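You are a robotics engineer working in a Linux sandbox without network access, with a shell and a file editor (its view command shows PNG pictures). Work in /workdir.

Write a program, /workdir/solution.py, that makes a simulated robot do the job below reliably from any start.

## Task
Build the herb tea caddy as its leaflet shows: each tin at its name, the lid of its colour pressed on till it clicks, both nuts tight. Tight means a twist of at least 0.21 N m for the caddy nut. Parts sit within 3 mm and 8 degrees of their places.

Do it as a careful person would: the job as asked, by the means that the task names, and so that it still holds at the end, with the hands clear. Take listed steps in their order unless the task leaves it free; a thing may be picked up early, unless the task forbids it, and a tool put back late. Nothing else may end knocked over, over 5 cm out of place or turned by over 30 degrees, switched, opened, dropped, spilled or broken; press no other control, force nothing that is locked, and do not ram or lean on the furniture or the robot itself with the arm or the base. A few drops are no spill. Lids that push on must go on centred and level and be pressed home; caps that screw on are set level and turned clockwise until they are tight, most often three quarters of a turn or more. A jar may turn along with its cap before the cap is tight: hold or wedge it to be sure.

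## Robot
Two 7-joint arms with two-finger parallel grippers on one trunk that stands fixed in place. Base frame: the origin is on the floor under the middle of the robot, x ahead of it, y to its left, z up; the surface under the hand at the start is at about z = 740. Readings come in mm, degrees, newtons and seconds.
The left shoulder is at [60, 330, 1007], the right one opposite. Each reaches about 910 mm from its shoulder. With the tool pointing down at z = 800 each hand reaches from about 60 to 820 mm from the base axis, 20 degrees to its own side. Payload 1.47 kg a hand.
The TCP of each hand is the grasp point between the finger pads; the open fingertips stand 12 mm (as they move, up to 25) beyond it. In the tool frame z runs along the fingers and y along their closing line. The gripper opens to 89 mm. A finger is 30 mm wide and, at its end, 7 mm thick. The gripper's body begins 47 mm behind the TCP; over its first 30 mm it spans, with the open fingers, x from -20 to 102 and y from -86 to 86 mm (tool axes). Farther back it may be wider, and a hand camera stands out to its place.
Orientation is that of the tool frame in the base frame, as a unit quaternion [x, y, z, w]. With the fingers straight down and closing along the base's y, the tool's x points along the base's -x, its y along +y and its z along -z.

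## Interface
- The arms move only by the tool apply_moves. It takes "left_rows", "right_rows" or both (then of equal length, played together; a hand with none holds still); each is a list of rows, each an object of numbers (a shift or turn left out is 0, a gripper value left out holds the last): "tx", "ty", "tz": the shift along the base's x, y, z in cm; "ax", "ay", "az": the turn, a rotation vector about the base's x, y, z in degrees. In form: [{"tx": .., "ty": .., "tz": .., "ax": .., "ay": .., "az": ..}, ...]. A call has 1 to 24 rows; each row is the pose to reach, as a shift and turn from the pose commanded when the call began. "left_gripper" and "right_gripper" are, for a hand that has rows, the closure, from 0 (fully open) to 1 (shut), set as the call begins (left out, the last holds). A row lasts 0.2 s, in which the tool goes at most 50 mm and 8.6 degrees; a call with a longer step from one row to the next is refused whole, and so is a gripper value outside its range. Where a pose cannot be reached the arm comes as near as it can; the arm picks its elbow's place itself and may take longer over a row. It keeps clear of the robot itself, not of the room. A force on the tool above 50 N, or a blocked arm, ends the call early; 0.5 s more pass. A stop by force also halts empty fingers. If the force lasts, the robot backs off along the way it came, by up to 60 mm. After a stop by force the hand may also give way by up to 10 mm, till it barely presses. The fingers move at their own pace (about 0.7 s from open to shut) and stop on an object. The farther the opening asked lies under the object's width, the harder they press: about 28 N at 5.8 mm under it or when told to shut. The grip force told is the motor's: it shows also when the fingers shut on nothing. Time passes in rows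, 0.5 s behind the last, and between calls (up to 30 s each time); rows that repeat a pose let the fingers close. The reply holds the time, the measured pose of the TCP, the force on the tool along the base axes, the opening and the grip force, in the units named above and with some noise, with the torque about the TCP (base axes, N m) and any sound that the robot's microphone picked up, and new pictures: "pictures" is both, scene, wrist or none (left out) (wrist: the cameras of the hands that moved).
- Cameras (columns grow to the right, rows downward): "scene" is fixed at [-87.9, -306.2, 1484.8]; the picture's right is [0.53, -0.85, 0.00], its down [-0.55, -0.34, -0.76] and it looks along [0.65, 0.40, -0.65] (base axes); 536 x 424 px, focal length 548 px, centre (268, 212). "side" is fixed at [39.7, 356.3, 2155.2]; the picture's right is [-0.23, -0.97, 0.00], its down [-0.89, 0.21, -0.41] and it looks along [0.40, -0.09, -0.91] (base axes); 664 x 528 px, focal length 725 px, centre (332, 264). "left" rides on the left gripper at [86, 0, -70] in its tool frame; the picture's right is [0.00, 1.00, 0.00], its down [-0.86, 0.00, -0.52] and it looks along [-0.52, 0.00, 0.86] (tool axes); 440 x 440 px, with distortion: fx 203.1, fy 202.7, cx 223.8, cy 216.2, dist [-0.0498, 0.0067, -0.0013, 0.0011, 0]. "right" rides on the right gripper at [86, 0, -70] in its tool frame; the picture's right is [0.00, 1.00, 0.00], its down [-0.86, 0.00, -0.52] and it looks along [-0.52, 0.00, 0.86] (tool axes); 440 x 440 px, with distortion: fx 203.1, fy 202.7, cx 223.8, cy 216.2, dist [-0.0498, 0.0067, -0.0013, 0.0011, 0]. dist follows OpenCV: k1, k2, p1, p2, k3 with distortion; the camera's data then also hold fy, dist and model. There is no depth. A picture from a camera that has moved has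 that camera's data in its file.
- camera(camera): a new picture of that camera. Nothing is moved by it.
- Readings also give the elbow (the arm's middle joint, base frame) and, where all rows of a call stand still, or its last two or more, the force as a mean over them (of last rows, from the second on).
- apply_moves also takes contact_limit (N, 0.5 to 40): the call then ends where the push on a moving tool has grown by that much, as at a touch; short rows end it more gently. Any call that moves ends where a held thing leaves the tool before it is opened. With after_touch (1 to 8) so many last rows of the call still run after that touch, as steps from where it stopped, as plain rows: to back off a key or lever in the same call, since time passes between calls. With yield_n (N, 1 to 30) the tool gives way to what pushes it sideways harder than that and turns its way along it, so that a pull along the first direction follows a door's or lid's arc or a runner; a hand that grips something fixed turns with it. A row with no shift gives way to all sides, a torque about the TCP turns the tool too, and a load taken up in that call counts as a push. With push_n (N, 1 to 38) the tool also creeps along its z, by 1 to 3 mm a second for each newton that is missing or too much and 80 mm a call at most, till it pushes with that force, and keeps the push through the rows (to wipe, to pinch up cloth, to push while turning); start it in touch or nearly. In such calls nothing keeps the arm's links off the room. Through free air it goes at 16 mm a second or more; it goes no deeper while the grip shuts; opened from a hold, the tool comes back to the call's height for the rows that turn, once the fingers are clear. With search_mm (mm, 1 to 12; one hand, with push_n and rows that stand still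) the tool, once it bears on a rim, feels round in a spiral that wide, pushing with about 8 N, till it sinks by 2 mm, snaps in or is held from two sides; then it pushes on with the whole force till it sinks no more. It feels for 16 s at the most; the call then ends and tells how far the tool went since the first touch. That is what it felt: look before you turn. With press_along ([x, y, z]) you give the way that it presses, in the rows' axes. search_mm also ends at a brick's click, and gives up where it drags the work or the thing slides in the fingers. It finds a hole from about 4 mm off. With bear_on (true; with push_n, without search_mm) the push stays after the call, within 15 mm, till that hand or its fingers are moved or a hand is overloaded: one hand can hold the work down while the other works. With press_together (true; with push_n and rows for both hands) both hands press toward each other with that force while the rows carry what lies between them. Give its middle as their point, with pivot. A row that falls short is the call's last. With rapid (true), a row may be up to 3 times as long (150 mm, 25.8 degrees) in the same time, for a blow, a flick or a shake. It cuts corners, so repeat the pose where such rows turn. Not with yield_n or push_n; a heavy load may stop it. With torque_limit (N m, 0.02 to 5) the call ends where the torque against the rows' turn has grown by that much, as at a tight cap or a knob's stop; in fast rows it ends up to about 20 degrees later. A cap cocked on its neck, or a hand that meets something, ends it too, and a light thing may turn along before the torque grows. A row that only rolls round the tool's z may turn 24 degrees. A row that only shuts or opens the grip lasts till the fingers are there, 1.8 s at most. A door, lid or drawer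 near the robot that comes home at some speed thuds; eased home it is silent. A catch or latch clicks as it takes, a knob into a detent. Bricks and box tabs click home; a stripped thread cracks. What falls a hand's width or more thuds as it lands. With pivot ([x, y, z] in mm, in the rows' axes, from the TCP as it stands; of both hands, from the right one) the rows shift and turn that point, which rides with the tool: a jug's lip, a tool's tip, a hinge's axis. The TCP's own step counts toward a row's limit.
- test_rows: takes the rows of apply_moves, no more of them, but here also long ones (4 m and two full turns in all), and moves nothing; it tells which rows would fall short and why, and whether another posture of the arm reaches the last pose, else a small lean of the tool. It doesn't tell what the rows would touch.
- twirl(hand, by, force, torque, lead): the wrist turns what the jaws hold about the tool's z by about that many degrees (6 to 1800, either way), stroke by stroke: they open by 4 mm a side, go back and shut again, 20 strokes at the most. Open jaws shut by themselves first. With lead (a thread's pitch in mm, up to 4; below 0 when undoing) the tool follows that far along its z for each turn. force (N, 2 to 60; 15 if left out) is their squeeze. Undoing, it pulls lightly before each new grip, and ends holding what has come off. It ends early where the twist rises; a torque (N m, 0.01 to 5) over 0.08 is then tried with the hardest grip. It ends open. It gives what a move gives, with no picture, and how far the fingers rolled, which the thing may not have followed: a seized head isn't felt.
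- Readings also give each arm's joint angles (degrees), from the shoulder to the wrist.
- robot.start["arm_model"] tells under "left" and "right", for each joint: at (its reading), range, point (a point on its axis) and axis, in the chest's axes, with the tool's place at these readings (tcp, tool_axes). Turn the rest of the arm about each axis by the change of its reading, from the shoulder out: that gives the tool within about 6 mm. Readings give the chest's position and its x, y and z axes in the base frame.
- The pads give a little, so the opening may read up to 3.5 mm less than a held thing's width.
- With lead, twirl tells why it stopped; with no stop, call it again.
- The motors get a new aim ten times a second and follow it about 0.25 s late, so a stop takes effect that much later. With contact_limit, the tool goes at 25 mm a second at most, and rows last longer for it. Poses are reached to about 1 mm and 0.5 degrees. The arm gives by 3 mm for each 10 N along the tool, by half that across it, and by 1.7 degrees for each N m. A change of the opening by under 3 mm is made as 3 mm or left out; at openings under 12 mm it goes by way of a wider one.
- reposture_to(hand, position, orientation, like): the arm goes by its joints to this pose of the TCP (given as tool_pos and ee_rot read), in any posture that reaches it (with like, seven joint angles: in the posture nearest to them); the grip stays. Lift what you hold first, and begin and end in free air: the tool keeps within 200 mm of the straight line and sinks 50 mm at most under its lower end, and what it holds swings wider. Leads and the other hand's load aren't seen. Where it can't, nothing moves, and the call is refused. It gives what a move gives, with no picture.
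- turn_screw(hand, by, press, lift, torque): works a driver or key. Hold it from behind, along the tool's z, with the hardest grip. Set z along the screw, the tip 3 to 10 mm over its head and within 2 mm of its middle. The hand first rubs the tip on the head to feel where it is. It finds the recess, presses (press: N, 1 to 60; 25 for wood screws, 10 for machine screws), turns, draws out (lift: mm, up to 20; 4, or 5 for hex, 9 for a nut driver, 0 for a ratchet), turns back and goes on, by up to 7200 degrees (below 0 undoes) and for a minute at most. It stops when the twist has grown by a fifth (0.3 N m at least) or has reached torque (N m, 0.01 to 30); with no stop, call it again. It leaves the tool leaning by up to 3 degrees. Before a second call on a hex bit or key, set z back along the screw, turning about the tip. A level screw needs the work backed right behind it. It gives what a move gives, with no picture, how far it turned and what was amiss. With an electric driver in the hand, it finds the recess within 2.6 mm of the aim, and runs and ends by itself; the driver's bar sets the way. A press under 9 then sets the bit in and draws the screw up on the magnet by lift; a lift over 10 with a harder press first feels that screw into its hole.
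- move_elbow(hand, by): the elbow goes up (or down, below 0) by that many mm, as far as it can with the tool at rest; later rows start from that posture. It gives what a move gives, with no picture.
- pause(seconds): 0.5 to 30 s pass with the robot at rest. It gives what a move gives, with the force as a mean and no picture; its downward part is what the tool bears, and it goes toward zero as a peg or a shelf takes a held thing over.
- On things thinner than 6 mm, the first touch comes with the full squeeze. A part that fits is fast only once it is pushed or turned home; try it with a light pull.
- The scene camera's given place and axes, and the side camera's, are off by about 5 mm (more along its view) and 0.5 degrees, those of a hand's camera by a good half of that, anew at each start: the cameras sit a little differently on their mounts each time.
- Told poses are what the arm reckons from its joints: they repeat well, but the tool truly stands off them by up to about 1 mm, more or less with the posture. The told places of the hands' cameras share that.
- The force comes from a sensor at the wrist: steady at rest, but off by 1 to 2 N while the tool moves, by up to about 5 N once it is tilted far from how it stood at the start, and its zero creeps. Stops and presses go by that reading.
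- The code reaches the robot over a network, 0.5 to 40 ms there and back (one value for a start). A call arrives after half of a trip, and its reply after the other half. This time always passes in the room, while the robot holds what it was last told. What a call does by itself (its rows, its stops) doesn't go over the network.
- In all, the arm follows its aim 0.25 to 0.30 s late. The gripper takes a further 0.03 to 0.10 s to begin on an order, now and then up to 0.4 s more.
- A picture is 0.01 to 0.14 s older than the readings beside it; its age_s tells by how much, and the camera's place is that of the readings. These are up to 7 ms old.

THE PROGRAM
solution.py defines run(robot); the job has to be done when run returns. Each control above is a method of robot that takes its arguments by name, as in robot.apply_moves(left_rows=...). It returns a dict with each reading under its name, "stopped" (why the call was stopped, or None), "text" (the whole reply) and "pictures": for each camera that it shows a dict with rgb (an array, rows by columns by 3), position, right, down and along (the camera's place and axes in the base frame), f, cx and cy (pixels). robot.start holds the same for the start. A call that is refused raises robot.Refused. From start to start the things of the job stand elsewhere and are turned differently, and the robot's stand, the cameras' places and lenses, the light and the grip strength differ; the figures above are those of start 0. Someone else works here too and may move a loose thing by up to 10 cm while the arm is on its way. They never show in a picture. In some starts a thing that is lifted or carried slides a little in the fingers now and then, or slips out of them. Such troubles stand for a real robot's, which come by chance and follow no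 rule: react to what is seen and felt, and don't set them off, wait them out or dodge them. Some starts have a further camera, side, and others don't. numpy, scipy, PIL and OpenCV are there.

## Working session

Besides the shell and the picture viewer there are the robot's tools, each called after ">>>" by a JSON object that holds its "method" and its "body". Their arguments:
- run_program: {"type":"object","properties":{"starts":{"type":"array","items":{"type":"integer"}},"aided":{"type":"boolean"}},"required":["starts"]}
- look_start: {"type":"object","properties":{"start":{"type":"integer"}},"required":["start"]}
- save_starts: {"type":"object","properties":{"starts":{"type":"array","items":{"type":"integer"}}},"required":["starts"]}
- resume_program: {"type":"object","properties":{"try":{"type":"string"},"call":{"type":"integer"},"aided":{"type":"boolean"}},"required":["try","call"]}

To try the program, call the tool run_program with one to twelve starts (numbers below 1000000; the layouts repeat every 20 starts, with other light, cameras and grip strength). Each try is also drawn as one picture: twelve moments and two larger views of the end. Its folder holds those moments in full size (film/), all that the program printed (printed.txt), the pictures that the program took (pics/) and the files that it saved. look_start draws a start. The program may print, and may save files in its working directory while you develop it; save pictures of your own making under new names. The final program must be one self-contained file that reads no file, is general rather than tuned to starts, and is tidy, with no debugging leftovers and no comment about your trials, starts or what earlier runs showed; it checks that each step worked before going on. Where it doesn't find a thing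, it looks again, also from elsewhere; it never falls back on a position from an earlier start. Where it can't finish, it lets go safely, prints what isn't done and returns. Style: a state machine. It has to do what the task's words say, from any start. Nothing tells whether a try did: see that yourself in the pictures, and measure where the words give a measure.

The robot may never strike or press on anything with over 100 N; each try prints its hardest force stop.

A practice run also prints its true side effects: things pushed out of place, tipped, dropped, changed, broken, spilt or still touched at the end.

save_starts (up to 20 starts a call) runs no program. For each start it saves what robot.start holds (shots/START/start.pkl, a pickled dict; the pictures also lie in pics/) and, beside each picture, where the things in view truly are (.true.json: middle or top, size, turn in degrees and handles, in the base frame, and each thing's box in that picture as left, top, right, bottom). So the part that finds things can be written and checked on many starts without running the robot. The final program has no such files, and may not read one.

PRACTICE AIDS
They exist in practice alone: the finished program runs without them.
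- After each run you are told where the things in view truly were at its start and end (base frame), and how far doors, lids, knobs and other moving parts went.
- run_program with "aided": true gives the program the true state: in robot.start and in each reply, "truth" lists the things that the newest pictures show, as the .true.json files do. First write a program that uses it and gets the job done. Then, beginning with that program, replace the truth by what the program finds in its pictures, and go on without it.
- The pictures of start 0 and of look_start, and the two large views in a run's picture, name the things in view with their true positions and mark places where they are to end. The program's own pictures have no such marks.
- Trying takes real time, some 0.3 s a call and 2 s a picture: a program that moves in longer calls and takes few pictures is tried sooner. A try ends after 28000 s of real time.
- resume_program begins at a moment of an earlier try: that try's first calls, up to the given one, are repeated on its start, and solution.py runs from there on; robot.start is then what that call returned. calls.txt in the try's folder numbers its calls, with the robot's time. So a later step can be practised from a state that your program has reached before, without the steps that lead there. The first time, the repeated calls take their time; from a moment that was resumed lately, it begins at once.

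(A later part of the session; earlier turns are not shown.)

```bash
cd /workdir && cat src/p2_shapes.py
```

```text
# ---------------------------------------------------------------- shapes

class Solid:
    """A block given by its half sizes or, with round=True, a drum about its z."""

    def __init__(self, centre, half, round=False, turn=(0, 0, 0)):
        self.pose = Pose(centre, rot(turn))
        self.half = np.array(half, float)
        self.round = round

    def distance(self, points):
        q = np.abs(self.pose.into(points))
        if self.round:
            q = np.stack([np.hypot(q[..., 0], q[..., 1]), q[..., 2]], -1) - self.half[1:]
        else:
            q = q - self.half
        return np.linalg.norm(np.maximum(q, 0), axis=-1) + np.minimum(q.max(-1), 0)

    def skin(self, spacing):
        """Points spread over the surface."""
        steps = [np.linspace(-h, h, max(2, math.ceil(2 * h / spacing) + 1)) for h in self.half]
        grid = np.stack(np.meshgrid(*steps), -1).reshape(-1, 3)
        grid = grid[(np.abs(grid) > self.half - 1e-6).any(1)]
        if self.round:
            grid[:, :2] = unit(grid[:, :2]) * np.abs(grid[:, :2]).max(1, keepdims=True)
        return self.pose.out(grid)


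def block(x, y, z):
    """A block from its three spans; a single number stands for a span about zero."""
    spans = np.array([(-s, s) if np.isscalar(s) else s for s in (x, y, z)], float)
    return Solid(spans.mean(1), np.abs(spans[:, 1] - spans[:, 0]) / 2)


def drum(radius, low, high, x=0.0):
    return Solid((x, 0, (low + high) / 2), (radius, radius, (high - low) / 2), round=True)


def line(a, b, spacing=5.0):
    """Edge marks along a line: rows of point, direction and whether it is a bright streak."""
    a, b = np.array(a, float), np.array(b, float)
    count = max(2, round(norm(b - a) / spacing))
    shares = (np.arange(count)[:, None] + 1) / (count + 1)
    return np.hstack([a + (b - a) * shares, np.tile(unit(b - a), (count, 1)), 0 * shares])


def ring(radius, z, count=32, x=0.0, streak=False):
    a = np.arange(count) * 2 * math.pi / count
    cos, sin = np.cos(a), np.sin(a)
    return np.stack([x + radius * cos, radius * sin, z + 0 * a, -sin, cos, 0 * a, streak + 0 * a], 1)


def rectangle(x, y, z, spacing=5.0):
    corners = [(x[0], y[0], z), (x[1], y[0], z), (x[1], y[1], z), (x[0], y[1], z)]
    return np.vstack([line(corners[i - 1], corners[i], spacing) for i in range(4)])


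SIGNS = (-1, 1)
UPRIGHT, SLANTED, ON_END, ON_SIDE = (0, 0, 0), (0, 45, 0), (0, 90, 0), (90, 0, 0)


class Shape:
    """A kind of thing, with its origin in the middle of its top and its z up.

    solids give its bulk, marks its visible edges and paint its colours. rests lists the ways it
    may lie, each as a turn, the period of its looks about the vertical and how far it may lean.
    A part has a width between the fingers, and a divider has slots, given by points within them.
    """

    def __init__(self, solids, marks=(), paint=(), rests=(), width=None, slots=()):
        self.solids, self.paint, self.rests, self.width, self.slots = solids, paint, rests, width, slots
        self.marks = np.vstack([np.zeros((0, 7)), *marks])
        corners = np.vstack([s.skin(1000) for s in solids])
        self.radius = float(np.linalg.norm(corners, axis=1).max())
        self.skin = np.vstack([s.skin(max(6, min(self.radius / 12, s.half.max() * 0.7))) for s in solids])
        self.height = -float(corners[:, 2].min())
        self.round = solids[0].round
        self.middle = solids[0].pose.p if width and not self.round else -UP * self.height / 2
        self.spots = [(colour, s.skin(max(5, s.half.max() / 5))) for colour, s in paint]

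    def edges(self, eye):
        """The marks, and the outlines that its drums show to this eye."""
        found = [self.marks]
        for s in self.solids if self.round else ():
            radius, far = s.half[0], max(norm(eye[:2]), s.half[0] + 0.1)
            for sign in SIGNS:
                way = spin(heading(eye) + sign * math.degrees(math.acos(radius / far)))[:, 0]
                foot = s.pose.p + way * radius
                found.append(line(foot - UP * s.half[2], foot + UP * s.half[2], 4.0))
        return np.vstack(found)


CELLS = {"pink": (60, 30), "green": (0, 30), "yellow": (-60, 30),
         "orange": (60, -30), "purple": (0, -30), "blue": (-60, -30)}
BOX_HEIGHT, BOX_DEPTH = 49.7, 37.0
STUD_X, STUD_TOP = 122.3, 20.0
FOOT_TOP = 7.0


def box_shape():
    solids = [block(102, 74, (-49, -BOX_DEPTH))]
    marks, paint = [], [("wood", block(102, 74, (-20, 0)))]
    for s in SIGNS:
        lug = block((s * 102, s * 136), 17.5, (-16, 0))
        solids += [block(102, (s * 56, s * 74), (-49, 0)), block((s * 86, s * 102), 74, (-49, 0)),
                   lug, drum(3, 0, STUD_TOP, s * STUD_X)]
        paint.append(("wood", lug))
        marks += [line((-102, s * 74, 0), (102, s * 74, 0), 7),
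                  line((s * 136, -17.5, 0), (s * 136, 17.5, 0))]
        for t in SIGNS:
            marks += [line((s * 102, t * 20, 0), (s * 102, t * 74, 0)),
                      line((s * 86, t * 5, 0), (s * 86, t * 56, 0)),
                      line((s * 103, t * 17.5, 0), (s * 136, t * 17.5, 0))]
    for colour, (x, y) in CELLS.items():
        near, far = math.copysign(61, y), math.copysign(73, y)
        paint.append((colour, block((x - 24, x + 24), (near + y / 20, far - y / 20), (0, 1.2))))
        marks.append(line((x - 26, math.copysign(56, y), 0), (x + 26, math.copysign(56, y), 0)))
        if colour != "orange":
            marks.append(line((x - 26, near, 1.2), (x + 26, near, 1.2), 7))
            marks += [line((x + s * 26, near, 1.2), (x + s * 26, far, 1.2), 4) for s in SIGNS]
    return Shape(solids, marks, paint, [(UPRIGHT, 360, 0)])


def divider_shape(half, top_slots):
    body = block(half, 4, (-36.5, 0))
    cuts = [-half] + [x + s * 4.3 for x in top_slots for s in SIGNS] + [half]
    marks = [rectangle(span, (-4, 4), 0, 4) for span in zip(cuts[::2], cuts[1::2])]
    for s in SIGNS:
        marks.append(line((-half, s * 4, -36.5), (half, s * 4, -36.5), 8))
        marks += [line((t * half, s * 4, -36.5), (t * half, s * 4, 0)) for t in SIGNS]
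        marks += [line((x, s * 4, -18), (x, s * 4, 0)) for x in cuts[1:-1]]
        if not top_slots:
            marks += [line((t * 4.3, s * 4, -36.5), (t * 4.3, s * 4, -18)) for t in SIGNS]
    paint = [("pale", block(half, 4, (-2, 0))), ("pale", body)]
    slots = [(x, 0, z - (0 if top_slots else 18.5)) for x in top_slots or (0,) for z in (-6, -9, -12)]
    return Shape([body], marks, paint, [(UPRIGHT, 180, 0), (ON_SIDE, 360, 25)], 8.0, slots)


def tin_shape(colour):
    body, neck = drum(23, -60, -8), drum(21.4, -8, 0)
    marks = [ring(20.5, -0.3, 40, streak=True), ring(23, -60), ring(23, -8.5, 24)]
    paint = [(colour, body), ("tinted", drum(18, -1, 0))]
    shape = Shape([body, neck], marks, paint, [(UPRIGHT, 0, 15), (ON_END, 360, 0)], 45.8)
    lower = drum(23, -60, -36).skin(6)
    shape.spots = [(colour, lower[lower[:, 2] < -37]), shape.spots[1], ("plain", ring(21.5, -4)[:, :3])]
    return shape


def lid_shape(colour):
    body = drum(24.4, -14, 0)
    marks = [ring(24.0, -0.3, 48), ring(24.4, -14)]
    return Shape([body], marks, [(colour, body)], [(UPRIGHT, 0, 15), (ON_END, 180, 0)], 49.0)


def nut_shape():
    body = drum(13.8, -8.9, 0)
    marks = [ring(13.9, 0, 40), ring(13.8, -8.9), ring(3.3, 0, 12)]
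    return Shape([body, drum(8, -14, -8.9)], marks, [("brass", body)], [(UPRIGHT, 0, 0), (ON_END, 180, 0)], 27.3)


def handle_shape():
    grip, foot = block(66, 9, (-15.6, 0)), -76.0
    solids, marks = [grip], []
    for s in SIGNS:
        solids += [block((s * 100, s * 136), 16, (-82, foot)),
                   Solid((s * 85.2, 0, -39.6), (2, 8.6, 39), turn=(0, -s * 21.3, 0))]
        marks += [rectangle((s * 100, s * 136), (-16, 16), foot, 4),
                  rectangle((s * 100, s * 136), (-16, 16), -82, 6),
                  ring(3.3, foot, 10, s * STUD_X)]
        marks += [line((s * x, -8.6, -2.5), (s * x, 8.6, -2.5), 4) for x in (66.3, 71.3)]
        marks += [line((-64, s * 9, z), (64, s * 9, z), 7) for z in (-1.5, -14.5)]
        marks += [line((s * (101 - inward), t * 8.6, foot), (s * (72.5 - inward), t * 8.6, -3), 7)
                  for t in SIGNS for inward in (0, 5.2)]
    return Shape(solids, marks, [("wood", grip)], [(UPRIGHT, 180, 0), ((95, 0, 0), 360, 8)], 18.0)


def leaflet_shape():
    """A card that leans back, toward its x. Its origin is the middle of its lower edge."""
    card = Pose(R=rot((0, 30, 0)))

    def patch(y, z, half):
        return Solid(card.out((0, y, z)), half, turn=(0, 30, 0))

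    corners = card.out([(0, -212, 0), (0, 212, 0), (0, 212, 302), (0, -212, 302)])
    pictures = [(152, 35, 28), (25, 40, 38), (-127, 40, 44)]
    pictures += [(y, 118, 32) for y in (152, 51, -51, -152)]
    solids = [Solid(card.out((2, 0, 151)), (2, 212, 151), turn=(0, 30, 0)),
              block((20, 150), 208, (-5, 20))]
    marks = [line(corners[i - 1], corners[i], 10) for i in range(4)]
    paint = [("tinted", patch(y, z, (6, half, 12))) for y, z, half in pictures]
    return Shape(solids, marks, paint, [((0, 0, -40), 80, 0)])


def mat_shape(x, y):
    body = block(x, y, (-9, 0))
    return Shape([body], [rectangle((-x, x), (-y, y), 0, 8)], [("mat", body)], [(UPRIGHT, 180, 0)])


def stands_shape(half):
    """The small blocks between which a divider stands at first."""
    solids = [block((x - 8, x + 8), 13, (-36.5, -23)) for x in (-0.64 * half, 0.64 * half)]
    return Shape(solids)


@functools.cache
def hand_shape(gap, whole):
    """The hand in the tool's frame. It is whole with the wrist and the camera."""
    tip, side = tip_length(gap), gap / 2
    solids = []
    for s in SIGNS:
        solids += [block(15, (s * side, s * (side + 7)), (tip - 8, tip)),
                   block(15, (s * side, s * (side + 14)), (tip - 43, tip - 8)),
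                   block(17, (s * side, s * (side + 24)), (tip - 52, tip - 43)),
                   block(17, (s * side, s * (side + 33)), (tip - 65, tip - 52)),
                   block(20, (s * 10, s * (side + 42)), (-85, min(-40, tip - 62)))]
    solids.append(block((-30, 22), 54, (-170, -47)))
    return Shape(solids + [drum(52, -300, -170), block((22, 102), 22, (-112, -57))] * whole)


def hand(tool, gap, whole=True):
    return Thing("hand", hand_shape(round(gap), whole), tool)


class Thing:
    """A shape at a pose, with the views that have shown it there."""

    def __init__(self, name, shape, pose=None):
        self.name, self.shape, self.pose = name, shape, pose
        self.views = []
        self.skinned = (None, None, None)

    def at(self, pose):
        return Thing(self.name, self.shape, pose)

    def distance(self, points):
        local = self.pose.into(points)
        return np.min([s.distance(local) for s in self.shape.solids], axis=0)

    def surface(self):
        """Points on its surface, and the lowest and highest corner of the box round them."""
        if self.skinned[0] is not self.pose:
            skin = self.pose.out(self.shape.skin)
            self.skinned = (self.pose, skin, np.array([skin.min(0), skin.max(0)]))
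        return self.skinned[1:]

    def clearance(self, other, most):
        """The room between the two things, counted up to most."""
        for a, b in ((self, other), (other, self)):
            (skin, bounds), (low, high) = a.surface(), b.surface()[1]
            if (bounds[0] > high + most).any() or (bounds[1] < low - most).any():
                break
            near = skin[((skin > low - max(most, 0)) & (skin < high + max(most, 0))).all(1)]
            if len(near):
                most = min(most, b.distance(near).min())
        return most

    @property
    def bottom(self):
        return self.surface()[1][0, 2]

    @property
    def middle(self):
        """The middle of its body; of the handle, that of its grip."""
        return self.pose.out(self.shape.middle)

    @property
    def flipped(self):
        """Its pose with top and bottom exchanged."""
        return self.pose.turned(rot(self.pose.x * 180), self.middle)

    @property
    def tilt(self):
        return angle(self.pose.z, UP)


@functools.lru_cache(256)
def stacked(placed):
    """The centres, axes, half sizes and roundness of all solids of these (shape, pose), as arrays."""
    solids = [(pose @ solid.pose, solid) for shape, pose in placed for solid in shape.solids]
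    return [np.array(column) for column in zip(*((pose.p, pose.R, s.half, s.round) for pose, s in solids))]


def hidden_by(things, eye, points, margin):
    """Which points are hidden from the eye by the things, if these are grown by margin."""
    hidden = np.zeros(len(points), bool)
    if not things:
        return hidden
    centres, axes, halves, drums = stacked(tuple((thing.shape, thing.pose) for thing in things))
    rays, starts, halves = points - eye, eye - centres, np.maximum(halves + margin, 0.01)
    k, n = np.nonzero((starts @ unit(rays).T) ** 2 > (starts ** 2 - halves ** 2).sum(1, keepdims=True))
    start, half = np.einsum("kj,kji->ik", starts, axes)[:, k], halves.T[:, k]
    ray = np.einsum("kj,kji->ik", rays[n], axes[k], order="C") + 1e-9
    one, two = (-half - start) / ray, (half - start) / ray
    enter, leave = np.minimum(one, two).max(0), np.maximum(one, two).min(0)
    a, b, c = ((u[0] * v[0] + u[1] * v[1]) for u, v in ((ray, ray), (ray, start), (start, start)))
    root = np.where(drums[k], np.sqrt(np.maximum(b * b - a * (c - half[0] ** 2), 0)), math.inf)
    enter, leave = np.maximum(enter, (-b - root) / a), np.minimum(leave, (-b + root) / a)
    hidden[n[(enter < leave) & (enter < 1) & (leave > 0)]] = True
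    return hidden
```

```bash
cd /workdir && cat src/p3_vision.py
```

```text
# ---------------------------------------------------------------- pictures

# Middle hue, half range of hues, least and greatest saturation.
COLOURS = {"pink": (340, 24, 0.13, 0.85), "green": (110, 38, 0.25, 1.1),
           "yellow": (50, 14, 0.44, 1.1), "orange": (22, 14, 0.50, 1.1),
           "purple": (274, 26, 0.22, 1.1), "blue": (223, 19, 0.30, 1.1),
           "wood": (25, 14, 0.33, 1.1), "pale": (40, 12, 0.20, 0.80),
           "brass": (48, 16, 0.25, 1.1), "tinted": (0, 360, 0.27, 1.1),
           "mat": (160, 55, 0.07, 0.36), "plain": (0, 360, -1.0, 0.30),
           "ground": (0, 360, -1.0, 0.42)}


def ramp(value, width):
    return np.clip(0.5 + value / width, 0, 1)


def sample(image, pixels, method=cv2.INTER_LINEAR):
    grid = np.asarray(pixels, np.float32)
    return cv2.remap(image, grid if grid.ndim == 3 else grid[:, None], None, method)


class Camera:
    """A hand camera: its lens, its place on the tool and its colour balance."""

    def __init__(self, picture, tool):
        axes = Rotation.from_matrix(np.array([picture["right"], picture["down"], picture["along"]], float).T)
        self.mount = tool.inverse() @ Pose(picture["position"], axes.as_matrix())
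        self.focal = np.array([picture["f"], picture.get("fy", picture["f"])])
        self.centre = np.array([picture["cx"], picture["cy"]])
        self.dist = np.array(picture.get("dist", [0] * 5), float)
        self.rows, self.columns = picture["rgb"].shape[:2]
        grid = np.stack(np.meshgrid(np.arange(0, self.columns, 4), np.arange(0, self.rows, 4)), -1)
        flat = cv2.undistortPoints((grid.reshape(-1, 1, 2) + 1.5 - self.centre) / self.focal,
                                   np.eye(3), self.dist)[:, 0]
        self.rays = np.column_stack([flat, np.ones(len(flat))])
        self.balance = np.ones(3, np.float32)

    def take_balance(self, pictures):
        """Make the brighter of the greyish surfaces in these pictures neutral."""
        pixels = np.vstack([cv2.blur(p, (5, 5))[:self.rows * 3 // 4:3, ::3].reshape(-1, 3) for p in pictures])
        top, low = pixels.max(1).astype(float), pixels.min(1)
        grey = (top - low < 0.25 * top) & (top > 50) & (top < 240)
        if grey.sum() > 200:
            pixels = pixels[grey & (top >= np.median(top[grey]))].astype(np.float32)
            self.balance = 1 / np.median(pixels / pixels.mean(1, keepdims=True), axis=0)

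    def project(self, local):
        depth = local[..., 2]
        x, y = (local[..., i] / np.maximum(depth, 1.0) for i in (0, 1))
        k1, k2, p1, p2, k3 = self.dist
        r = np.minimum(x * x + y * y, 9.0)
        bent = np.stack([x * k + 2 * p1 * x * y + p2 * (r + 2 * x * x),
                         y * k + p1 * (r + 2 * y * y) + 2 * p2 * x * y], -1)
        return np.where(depth[..., None] > 15, np.clip(bent * self.focal + self.centre, -99, 999), -99)


class View:
    """A picture of a hand camera, with the tool's pose and opening."""

    def __init__(self, camera, rgb, tool, gap):
        self.camera, self.rgb, self.tool, self.fingers = camera, rgb, tool, hand(tool, gap, whole=False)
        self.image = cv2.GaussianBlur(self.rgb.astype(np.float32), (0, 0), 0.7)
        self.maps = {}

    @property
    def pose(self):
        return self.tool @ self.camera.mount

    def project(self, points):
        return self.camera.project(self.pose.into(points))

    def colour(self, name):
        """How much each pixel has this colour, from 0 to 1."""
        if "hsv" not in self.maps:
            smooth = cv2.GaussianBlur(self.image, (0, 0), 0.7) * self.camera.balance
            self.maps["hsv"] = cv2.split(cv2.cvtColor(smooth + 3, cv2.COLOR_RGB2HSV))
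        if name not in self.maps:
            hue, saturation, value = self.maps["hsv"]
            middle, half, least, most = COLOURS[name]
            self.maps[name] = (ramp(half - np.abs(wrap(hue - middle)), 8) * ramp(value - 24, 12)
                               * ramp(saturation - least, 0.08) * ramp(most - saturation, 0.08))
        return self.maps[name]

    def shows(self, points, thing, others):
        """Which of these points of the thing can be seen."""
        u = self.project(points)
        seen = (u > 5).all(1) & (u < np.subtract(self.rgb.shape[1::-1], 6)).all(1)
        if seen.any():
            eye, inside = self.pose.p, points[seen]
            screens = (([thing], 0, -0.6), ([self.fingers], 1.5, 0.8), (others, 1.5, 0.0), (others, 9, 2.0))
            seen[seen] = ~np.any([hidden_by(things, eye, inside + unit(eye - inside) * ahead, margin)
                                  for things, ahead, margin in screens], axis=0)
        return seen

    def open_pixels(self, things):
        """1 where the picture shows neither the hand nor any of the things."""
        camera, far = self.camera, self.pose.out(self.camera.rays * 2000)
        for thing in (self.fingers, *things):
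            if thing.pose not in self.maps:
                self.maps[thing.pose] = hidden_by([thing], self.pose.p, far, 1.0)
        clear = ~np.any([self.maps[thing.pose] for thing in (self.fingers, *things)], axis=0)
        clear = clear.reshape(-1, math.ceil(camera.columns / 4)).astype(np.float32)
        return cv2.resize(clear, (camera.columns, camera.rows))

    def edges(self, marks, reach):
        """Look across each mark for the edge, up to reach pixels off.

        Gives the pixels found, the directions across the marks and where an edge was there.
        """
        u = self.project(marks[:, :3])
        along = unit(self.project(marks[:, :3] + marks[:, 3:6] * 0.5) - u)
        across = along[:, ::-1] * [-1, 1]
        steps = np.arange(-reach - 2.5, reach + 2.51, 0.25)
        grid = u[:, None] + steps[:, None] * across[:, None]
        profile = sum(sample(self.image, grid + k * along[:, None], cv2.INTER_CUBIC)
                      for k in (-1.2, 0, 1.2)) / 3
        white = profile.min(2)
        strength = np.where(marks[:, 6:] > 0, white[:, 8:-8] - (white[:, :-16] + white[:, 16:]) / 2,
                            np.linalg.norm(profile[:, 10:-6] - profile[:, 6:-10], axis=2))
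        left, middle, right = strength[:, :-2], strength[:, 1:-1], strength[:, 2:]
        offsets = steps[9:-9]
        merit = np.where((middle >= left) & (middle > right), middle, 0)
        best = np.argmax(merit * np.exp(-0.8 * (offsets / reach) ** 2), axis=1)
        a, b, c = (v[np.arange(len(best)), best] for v in (left, middle, right))
        offset = offsets[best] + np.clip(0.125 * (a - c) / (a - 2 * b + c - 1e-6), -0.2, 0.2)
        return u + offset[:, None] * across, across, merit[np.arange(len(best)), best] > 6


# ---------------------------------------------------------------- fitting shapes to pictures

# How far a pose may be off: three shifts in mm, then three turns in degrees.
LOOSE = (20, 20, 10, 10, 10, 10)
STANDING = (20, 20, 5, 0.1, 0.1, 10)
RESTING = (20, 20, 3, 0.5, 0.5, 10)
SEATED = (10, 10, 0.3, 0.3, 0.3, 3)
SLIDING = (20, 20, 0.02, 0.01, 0.01, 10)
HELD_OUT = (3, 3, 3, 4, 4, 4)
HELD_ASKEW = (2, 1, 3, 12, 4, 2)
HELD_FAST = (0.5, 0.2, 0.5, 0.1, 0.3, 0.1)
HELD_LOOSELY = (0.7, 0.2, 4, 0.1, 2, 0.1)
HELD_LEVEL = (0.05, 0.05, 4, 0.05, 0.05, 0.05)
COARSE, FINE = (6, 4, 3, 2, 1.5), (3, 2, 1.5, 1.5)
# The merits from which a thing counts as found, no other views are taken and no other pose is tried.
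FOUND, LIKELY, SURE = 0.18, 0.3, 0.42
SHADE = 0.45


def visible_marks(thing, view, others):
    marks = thing.shape.edges(thing.pose.into(view.pose.p))
    marks = np.hstack([thing.pose.out(marks[:, :3]), marks[:, 3:6] @ thing.pose.R.T, marks[:, 6:]])
    return marks[view.shows(marks[:, :3], thing, others)]


def fit(things, views, others, slack, reaches=FINE, axes=np.eye(3), camera=None):
    """Move the things, within the slack along these axes, till their edges match the views.

    With camera, that camera's place on its tool is adjusted along with them.
    """
    count = 6 * len(things)
    spread = np.array(list(slack) * len(things) + ([3, 3, 3, 0.5, 0.5, 0.5] if camera else []), float)
    moved = np.zeros(len(spread))
    for reach in reaches:
        slopes, misses = [], []
        for k, thing in enumerate(things):
            rest = list(others) + things[:k] + things[k + 1:]
            for view in views:
                marks = visible_marks(thing, view, rest)
                if len(marks) < 4:
                    continue
                found, across, good = view.edges(marks, reach)
                points, found, across = marks[good, :3], found[good], across[good]
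                now = view.project(points)
                pull = np.stack([((view.project(points + d * 0.1) - now) * across).sum(1) * 10
                                 for d in np.eye(3)], 1)
                slope = np.zeros((len(points), len(spread)))
                turn = np.radians(np.cross(points - thing.pose.p, pull))
                slope[:, 6 * k:6 * k + 6] = np.hstack([pull @ axes, turn @ axes])
                if view.camera is camera:
                    eye = view.pose
                    turn = np.radians(np.cross(points - eye.p, pull))
                    slope[:, count:] = -np.hstack([pull @ eye.R, turn @ eye.R])
                slopes.append(slope)
                misses.append(((found - now) * across).sum(1))
        if not slopes:
            return
        slope, miss, step = np.vstack(slopes), np.concatenate(misses), 0 * moved
        for scale in (reach, reach / 2, reach / 4, reach / 4):
            weighted = slope.T / (1 + ((miss - slope @ step) / scale) ** 2) / max(1, reach / 2) ** 2
            step = np.linalg.solve(weighted @ slope + np.diag(spread ** -2),
                                   weighted @ miss - moved / spread ** 2)
        moved += step
        for thing, part in zip(things, step.reshape(-1, 6)):
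            turn = rot(axes @ part[3:])
            if thing.shape.round:
                turn = swing(thing.pose.z, turn @ thing.pose.z)
            thing.pose = thing.pose.turned(turn).shifted(axes @ part[:3])
        if camera:
            camera.mount = camera.mount @ Pose(step[-6:-3], rot(step[-3:]))


def evidence(thing, views, others):
    """The share of its edges and of its colours that show where the thing is thought to be.

    The edges along each of its axes are counted apart, so that the many long ones cannot make up for the ends.
    """
    hits, counts, spots = np.zeros(3), np.zeros(3), {}
    for view in views:
        marks = visible_marks(thing, view, others)
        if len(marks) < 4:
            continue
        found, _, good = view.edges(marks, 2.5)
        good &= np.linalg.norm(found - view.project(marks[:, :3]), axis=1) < 1.0
        ways = np.abs(marks[:, 3:6] @ thing.pose.R).argmax(1)
        hits += np.bincount(ways[good], minlength=3)
        counts += np.bincount(ways, minlength=3)
        for colour, points in thing.shape.spots:
            points = thing.pose.out(points)
            points = points[view.shows(points, thing, others)]
            if len(points):
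                spots.setdefault(colour, []).append(sample(view.colour(colour), view.project(points)))
    chief = thing.shape.spots[0][0]
    shares = [np.vstack(values).mean() if colour == chief else 0.3 + 0.7 * np.vstack(values).mean()
              for colour, values in spots.items()]
    if not shares:
        return 0.0, 0.0
    weights = np.sqrt(counts)
    edges = np.prod(((hits + 0.5) / (counts + 2)) ** (weights / weights.sum()))
    return edges, math.prod(shares) ** (1 / len(shares))


def merit(thing, views, others, shade=0.0):
    """How well the views show the thing at its pose. The share shade of its colours is taken on trust."""
    edges, colours = evidence(thing, views, others)
    return edges * (shade + (1 - shade) * colours)


def calibrate(camera, things, views, slack):
    """Find the camera's true place on its tool by the things in these views, from several first guesses."""
    mount, poses, results = camera.mount, [thing.pose for thing in things], []
    own = [view for view in views if view.camera is camera]
    for shift in [0 * UP] + [spin(a)[:, 0] * (9 if a % 60 else 4.5) for a in range(0, 360, 30)]:
        camera.mount, trials = mount.shifted(shift), list(map(Thing.at, things, poses))
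        for reaches in ((8, 6, 4, 3), (3, 2, 1.5)):
            fit(trials, views, [], slack, reaches, camera=camera)
        results.append((sum(evidence(trial, own, [])[0] for trial in trials), camera.mount, trials))
    _, camera.mount, trials = max(results, key=first_item)
    fit(trials, views, [], slack, camera=camera)
    for thing, trial in zip(things, trials):
        thing.pose = trial.pose


def shows_underside(part, view, others):
    """Whether the upper face of a lid or a nut has the dark ring of its underside, and is not smooth."""
    body = part.shape.solids[0]
    face = part.pose.shifted(-part.pose.z * 2 * body.half[2] * (part.tilt > 90))
    rings = np.array([face.out(ring(body.half[0] - inward, 0, 24)[:, :3]) for inward in range(8, 0, -1)])
    seen = view.shows(rings[-1], part, others)
    if seen.sum() < 16:
        return part.tilt > 90
    light = sample(view.image, view.project(rings))[:, seen].sum(2) + 1
    return np.percentile((np.minimum.accumulate(light) / light).min(0), 20) < 0.73


def slots_filled(divider, views):
    """How much of the divider's colour the views show where its slots should be."""
    points = divider.pose.out(divider.shape.slots)
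    return np.mean([sample(view.colour("pale"), view.project(points)) for view in views])


def poses_near(thing, flips):
    """Other poses from which a fit may come out better."""
    pose, foot = thing.pose, thing.pose.out(-UP * thing.shape.height)
    ways = [spin(heading(pose.y) + a)[:, 0] for a in range(0, 360, 90)]
    poses = [pose.shifted(way * 7) for way in ways]
    if thing.shape.round and thing.tilt < 45:
        poses += [pose.turned(swing(pose.z, UP), about) for about in (foot, pose.p)]
        poses += [pose.turned(rot(way * 10), foot) for way in ways]
    if not thing.shape.round and thing.tilt > 45:
        poses += [pose.turned(rot(pose.x * s * 10), about) for s in SIGNS for about in (foot, pose.p)]
    return poses + [thing.flipped] * flips


def poses_caught(thing):
    """Poses in which a part stays when it falls aslant into the place where it has this pose."""
    lift = UP * (thing.shape.height - 20) / 2
    if not thing.shape.round:
        return [thing.pose.turned(rot(thing.pose.y * s * 15), thing.middle).shifted(1.5 * lift) for s in SIGNS]
    return [pose.turned(rot(spin(a)[:, 1] * 48), thing.middle).shifted(spin(a)[:, 0] * aside + lift)
            for pose in (thing.pose, thing.flipped) for a in range(0, 360, 30) for aside in (5, 14)]


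def poses_scattered(thing):
    """Poses all round that of the thing, for one that may lie at any slant."""
    offsets = np.random.default_rng(0).normal(size=(40, 2, 3))
    reach = min(20.0, 700 / thing.shape.radius)
    poses = [thing.pose.turned(rot(turn * reach), thing.middle).shifted(shift * 8) for turn, shift in offsets]
    return [thing.flipped] + poses


class Mosaic:
    """Views laid over each other on level planes, without the pixels that show the given things."""

    def __init__(self, views, things, area, cell):
        self.views, self.cell, self.planes = views, cell, {}
        self.open = [view.open_pixels(things) for view in views]
        self.ground = np.stack(np.meshgrid(*(np.arange(a, b, cell) for a, b in zip(*area))), -1)

    def plane(self, colour, z):
        """How much of the colour the views show at this height, as a mean over those that see it."""
        if (colour, z) not in self.planes:
            points = np.dstack([self.ground, np.full(self.ground.shape[:2], z)]).astype(np.float32)
            total = looks = 0
            for view, clear in zip(self.views, self.open):
                u = view.project(points)
                total = total + sample(view.colour(colour) * clear, u)
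                looks = looks + sample(0.7 * clear + 0.3 * view.open_pixels([]), u)
            self.planes[colour, z] = total / (looks + 0.3)
        return self.planes[colour, z]

    def table_outline(self):
        """The corners of the outline round the largest stretches of bare table or mat, if there are any."""
        bare = cv2.morphologyEx(np.uint8(self.plane("ground", TABLE) > 0.5), cv2.MORPH_OPEN, np.ones((5, 5)))
        outlines = cv2.findContours(bare, cv2.RETR_EXTERNAL, cv2.CHAIN_APPROX_SIMPLE)[0]
        large = [line for line in outlines if cv2.contourArea(line) > 0.3 * max(map(cv2.contourArea, outlines))]
        return cv2.convexHull(np.vstack(large))[:, 0] * self.cell + self.ground[0, 0] if large else None


class Search(Mosaic):
    """The search for a thing by its shape and colours, in an area and within the table's outline.

    A thing that may have fallen can lean, and lie the other way up or at the table's very edge.
    The pixels that show other things are left out, unless it is looked for on top of them.
    """

    def __init__(self, thing, views, others, area, outline, fallen, on_top=False):
        super().__init__(views, [] if on_top else others, area, max(3.0, thing.shape.radius / 40))
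        self.thing, self.shape, self.others, self.fallen = thing, thing.shape, others, fallen
        top = np.zeros(self.ground.shape[:2], np.uint8)
        cv2.fillConvexPoly(top, np.int32(np.round((outline - self.ground[0, 0]) / self.cell)), 1)
        self.table = top if fallen else cv2.erode(top, np.ones([1 + 2 * round(18 / self.cell)] * 2))

    def match(self, lie):
        """For each place on the ground, how well the shape fits there when it lies so."""
        cells = math.ceil((self.shape.radius + 12) / self.cell)
        steps = np.arange(-cells, cells + 1) * self.cell
        patch = np.stack(np.meshgrid(steps, steps, [0.0]), -1)[:, :, 0]
        cues, scores = {}, []
        for colour, solid in self.shape.paint:
            cues.setdefault((colour, round(lie.out(solid.pose.p)[2])), []).append(solid)
        for (colour, z), solids in cues.items():
            gap = np.min([s.distance(lie.into(patch + UP * z)) for s in solids], axis=0)
            inside, halo = gap < 0.3, (gap > self.cell) & (gap < self.cell + 8)
            if inside.sum() > 20:
                side = np.round(np.arctan2(*np.gradient(gap)) * 2 / math.pi).astype(int) % 4
                halo = halo / (1 + np.bincount(side[halo], minlength=4)[side])
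                kernel = (inside / inside.sum() - halo / halo.sum()).astype(np.float32)
                scores.append(cv2.filter2D(self.plane(colour, z), -1, kernel, borderType=cv2.BORDER_CONSTANT))
        return scores[0] * np.mean([0.3 + 0.7 * score.clip(0) for score in scores[1:]] or [1.0], axis=0)

    def guesses(self, rest, floor):
        """The likeliest poses of the shape in one of its ways to lie."""
        turn, period, _ = rest
        lift = floor - (self.shape.skin @ rot(turn).T)[:, 2].min()
        step = min(20.0, 200 * self.cell / self.shape.radius)
        lie = Pose(UP * lift + rot(turn)[:, 2] * LEVEL * self.shape.height / 2, rot(turn))
        lies = [Pose(R=spin(yaw)) @ lie for yaw in np.linspace(0, period, max(1, round(period / step)), endpoint=False)]
        scores = np.array([self.match(lie) for lie in lies]) * self.table
        least = max(0.04, 0.45 * scores.max())
        for _ in range(3):
            k, row, column = np.unravel_index(np.argmax(scores), scores.shape)
            if scores[k, row, column] < least:
                return
            place = self.ground[row, column]
            yield lies[k].shifted([*place, 0])
            scores[:, np.linalg.norm(self.ground - place, axis=2) < 0.6 * self.shape.radius] = 0

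    def possible(self, thing):
        """Whether it would lie on the table there, neither in the air nor within a part."""
        if not sample(self.table, [(thing.middle[:2] - self.ground[0, 0]) / self.cell], cv2.INTER_NEAREST):
            return False
        lies = thing.bottom < TABLE + 28 and abs(wrap(thing.tilt, 90)) < 28
        leans = any(thing.clearance(other, 9.0) < 8 for other in self.others)
        if self.shape.width and not ((lies or leans) and thing.bottom > TABLE - 12):
            return False
        walls = [other for other in self.others if other.name == "box" or other.shape.slots]
        if self.fallen and self.shape.round and any(thing.clearance(wall, 0.0) < -4.6 for wall in walls):
            return False
        share, most, rise = (0.5, 0.2, 4) if self.shape.round else (0.75, 0.12 if self.fallen else 0.02, 0)
        core = thing.middle + share * (thing.surface()[0] - thing.middle) + thing.pose.z * rise
        return all((other.distance(core) < 0).mean() < most for other in self.others
                   if other.shape.width or other.name == "box")

    def tried(self, starts, slack, shade=0.0):
        """The merit and the pose of the best fit from these starts."""
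        views = [view for view in self.views if len(visible_marks(self.thing.at(starts[0]), view, [])) > 12]
        best = (0.0, None)
        for start in starts:
            trial = self.thing.at(start)
            fit([trial], views, self.others, slack, COARSE)
            score = merit(trial, self.views, self.others, shade)
            if score > best[0] and self.possible(trial):
                best = (score, trial.pose)
        return best

    def bettered(self, found, starts_from, slack):
        """Go on from a merit and a pose for as long as the starts round that pose give better fits."""
        while found[1]:
            before, found = found, max(found, self.tried(starts_from(self.thing.at(found[1])), slack), key=first_item)
            if found[0] < before[0] + 0.02:
                break
        return found

    def best(self, floor, enough):
        """The merit and the pose of the best fit on a floor of about that height."""
        best = (0.0, None)
        for rest in self.shape.rests + [(SLANTED, 360, 0)] * (self.fallen and self.shape.round):
            turn, _, lean = rest
            lean = max(lean, 15 * self.fallen)
            slack = LOOSE if lean else RESTING if self.shape.width else STANDING
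            found = (0.0, None)
            for pose in self.guesses(rest, floor):
                middle, axes = self.thing.at(pose).middle, (pose.x, pose.y)[:1 + (self.shape.round or self.fallen)]
                starts = [pose] + [pose.turned(rot(axis * s * lean)) for axis in axes for s in SIGNS if lean]
                if self.shape.width and not self.shape.round:
                    starts += [pose.shifted(pose.x * s * 9) for s in SIGNS]
                if turn in (ON_END, SLANTED):
                    starts = [pose.turned(spin(a), middle) for a in range(0, 360, 45)]
                    starts += [start.shifted(start.z * self.shape.height / 4) for start in starts]
                elif turn != UPRIGHT and self.shape.width:
                    starts += [start.turned(spin(180), middle) for start in starts]
                found = max(found, self.tried(starts, slack), key=first_item)
            flips = bool(self.shape.width) and (turn != UPRIGHT or self.fallen and self.shape.round)
            best = max(best, self.bettered(found, functools.partial(poses_near, flips=flips), slack), key=first_item)
            if best[0] > enough and self.thing.at(best[1]).tilt < 30:
                break
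        return best
```

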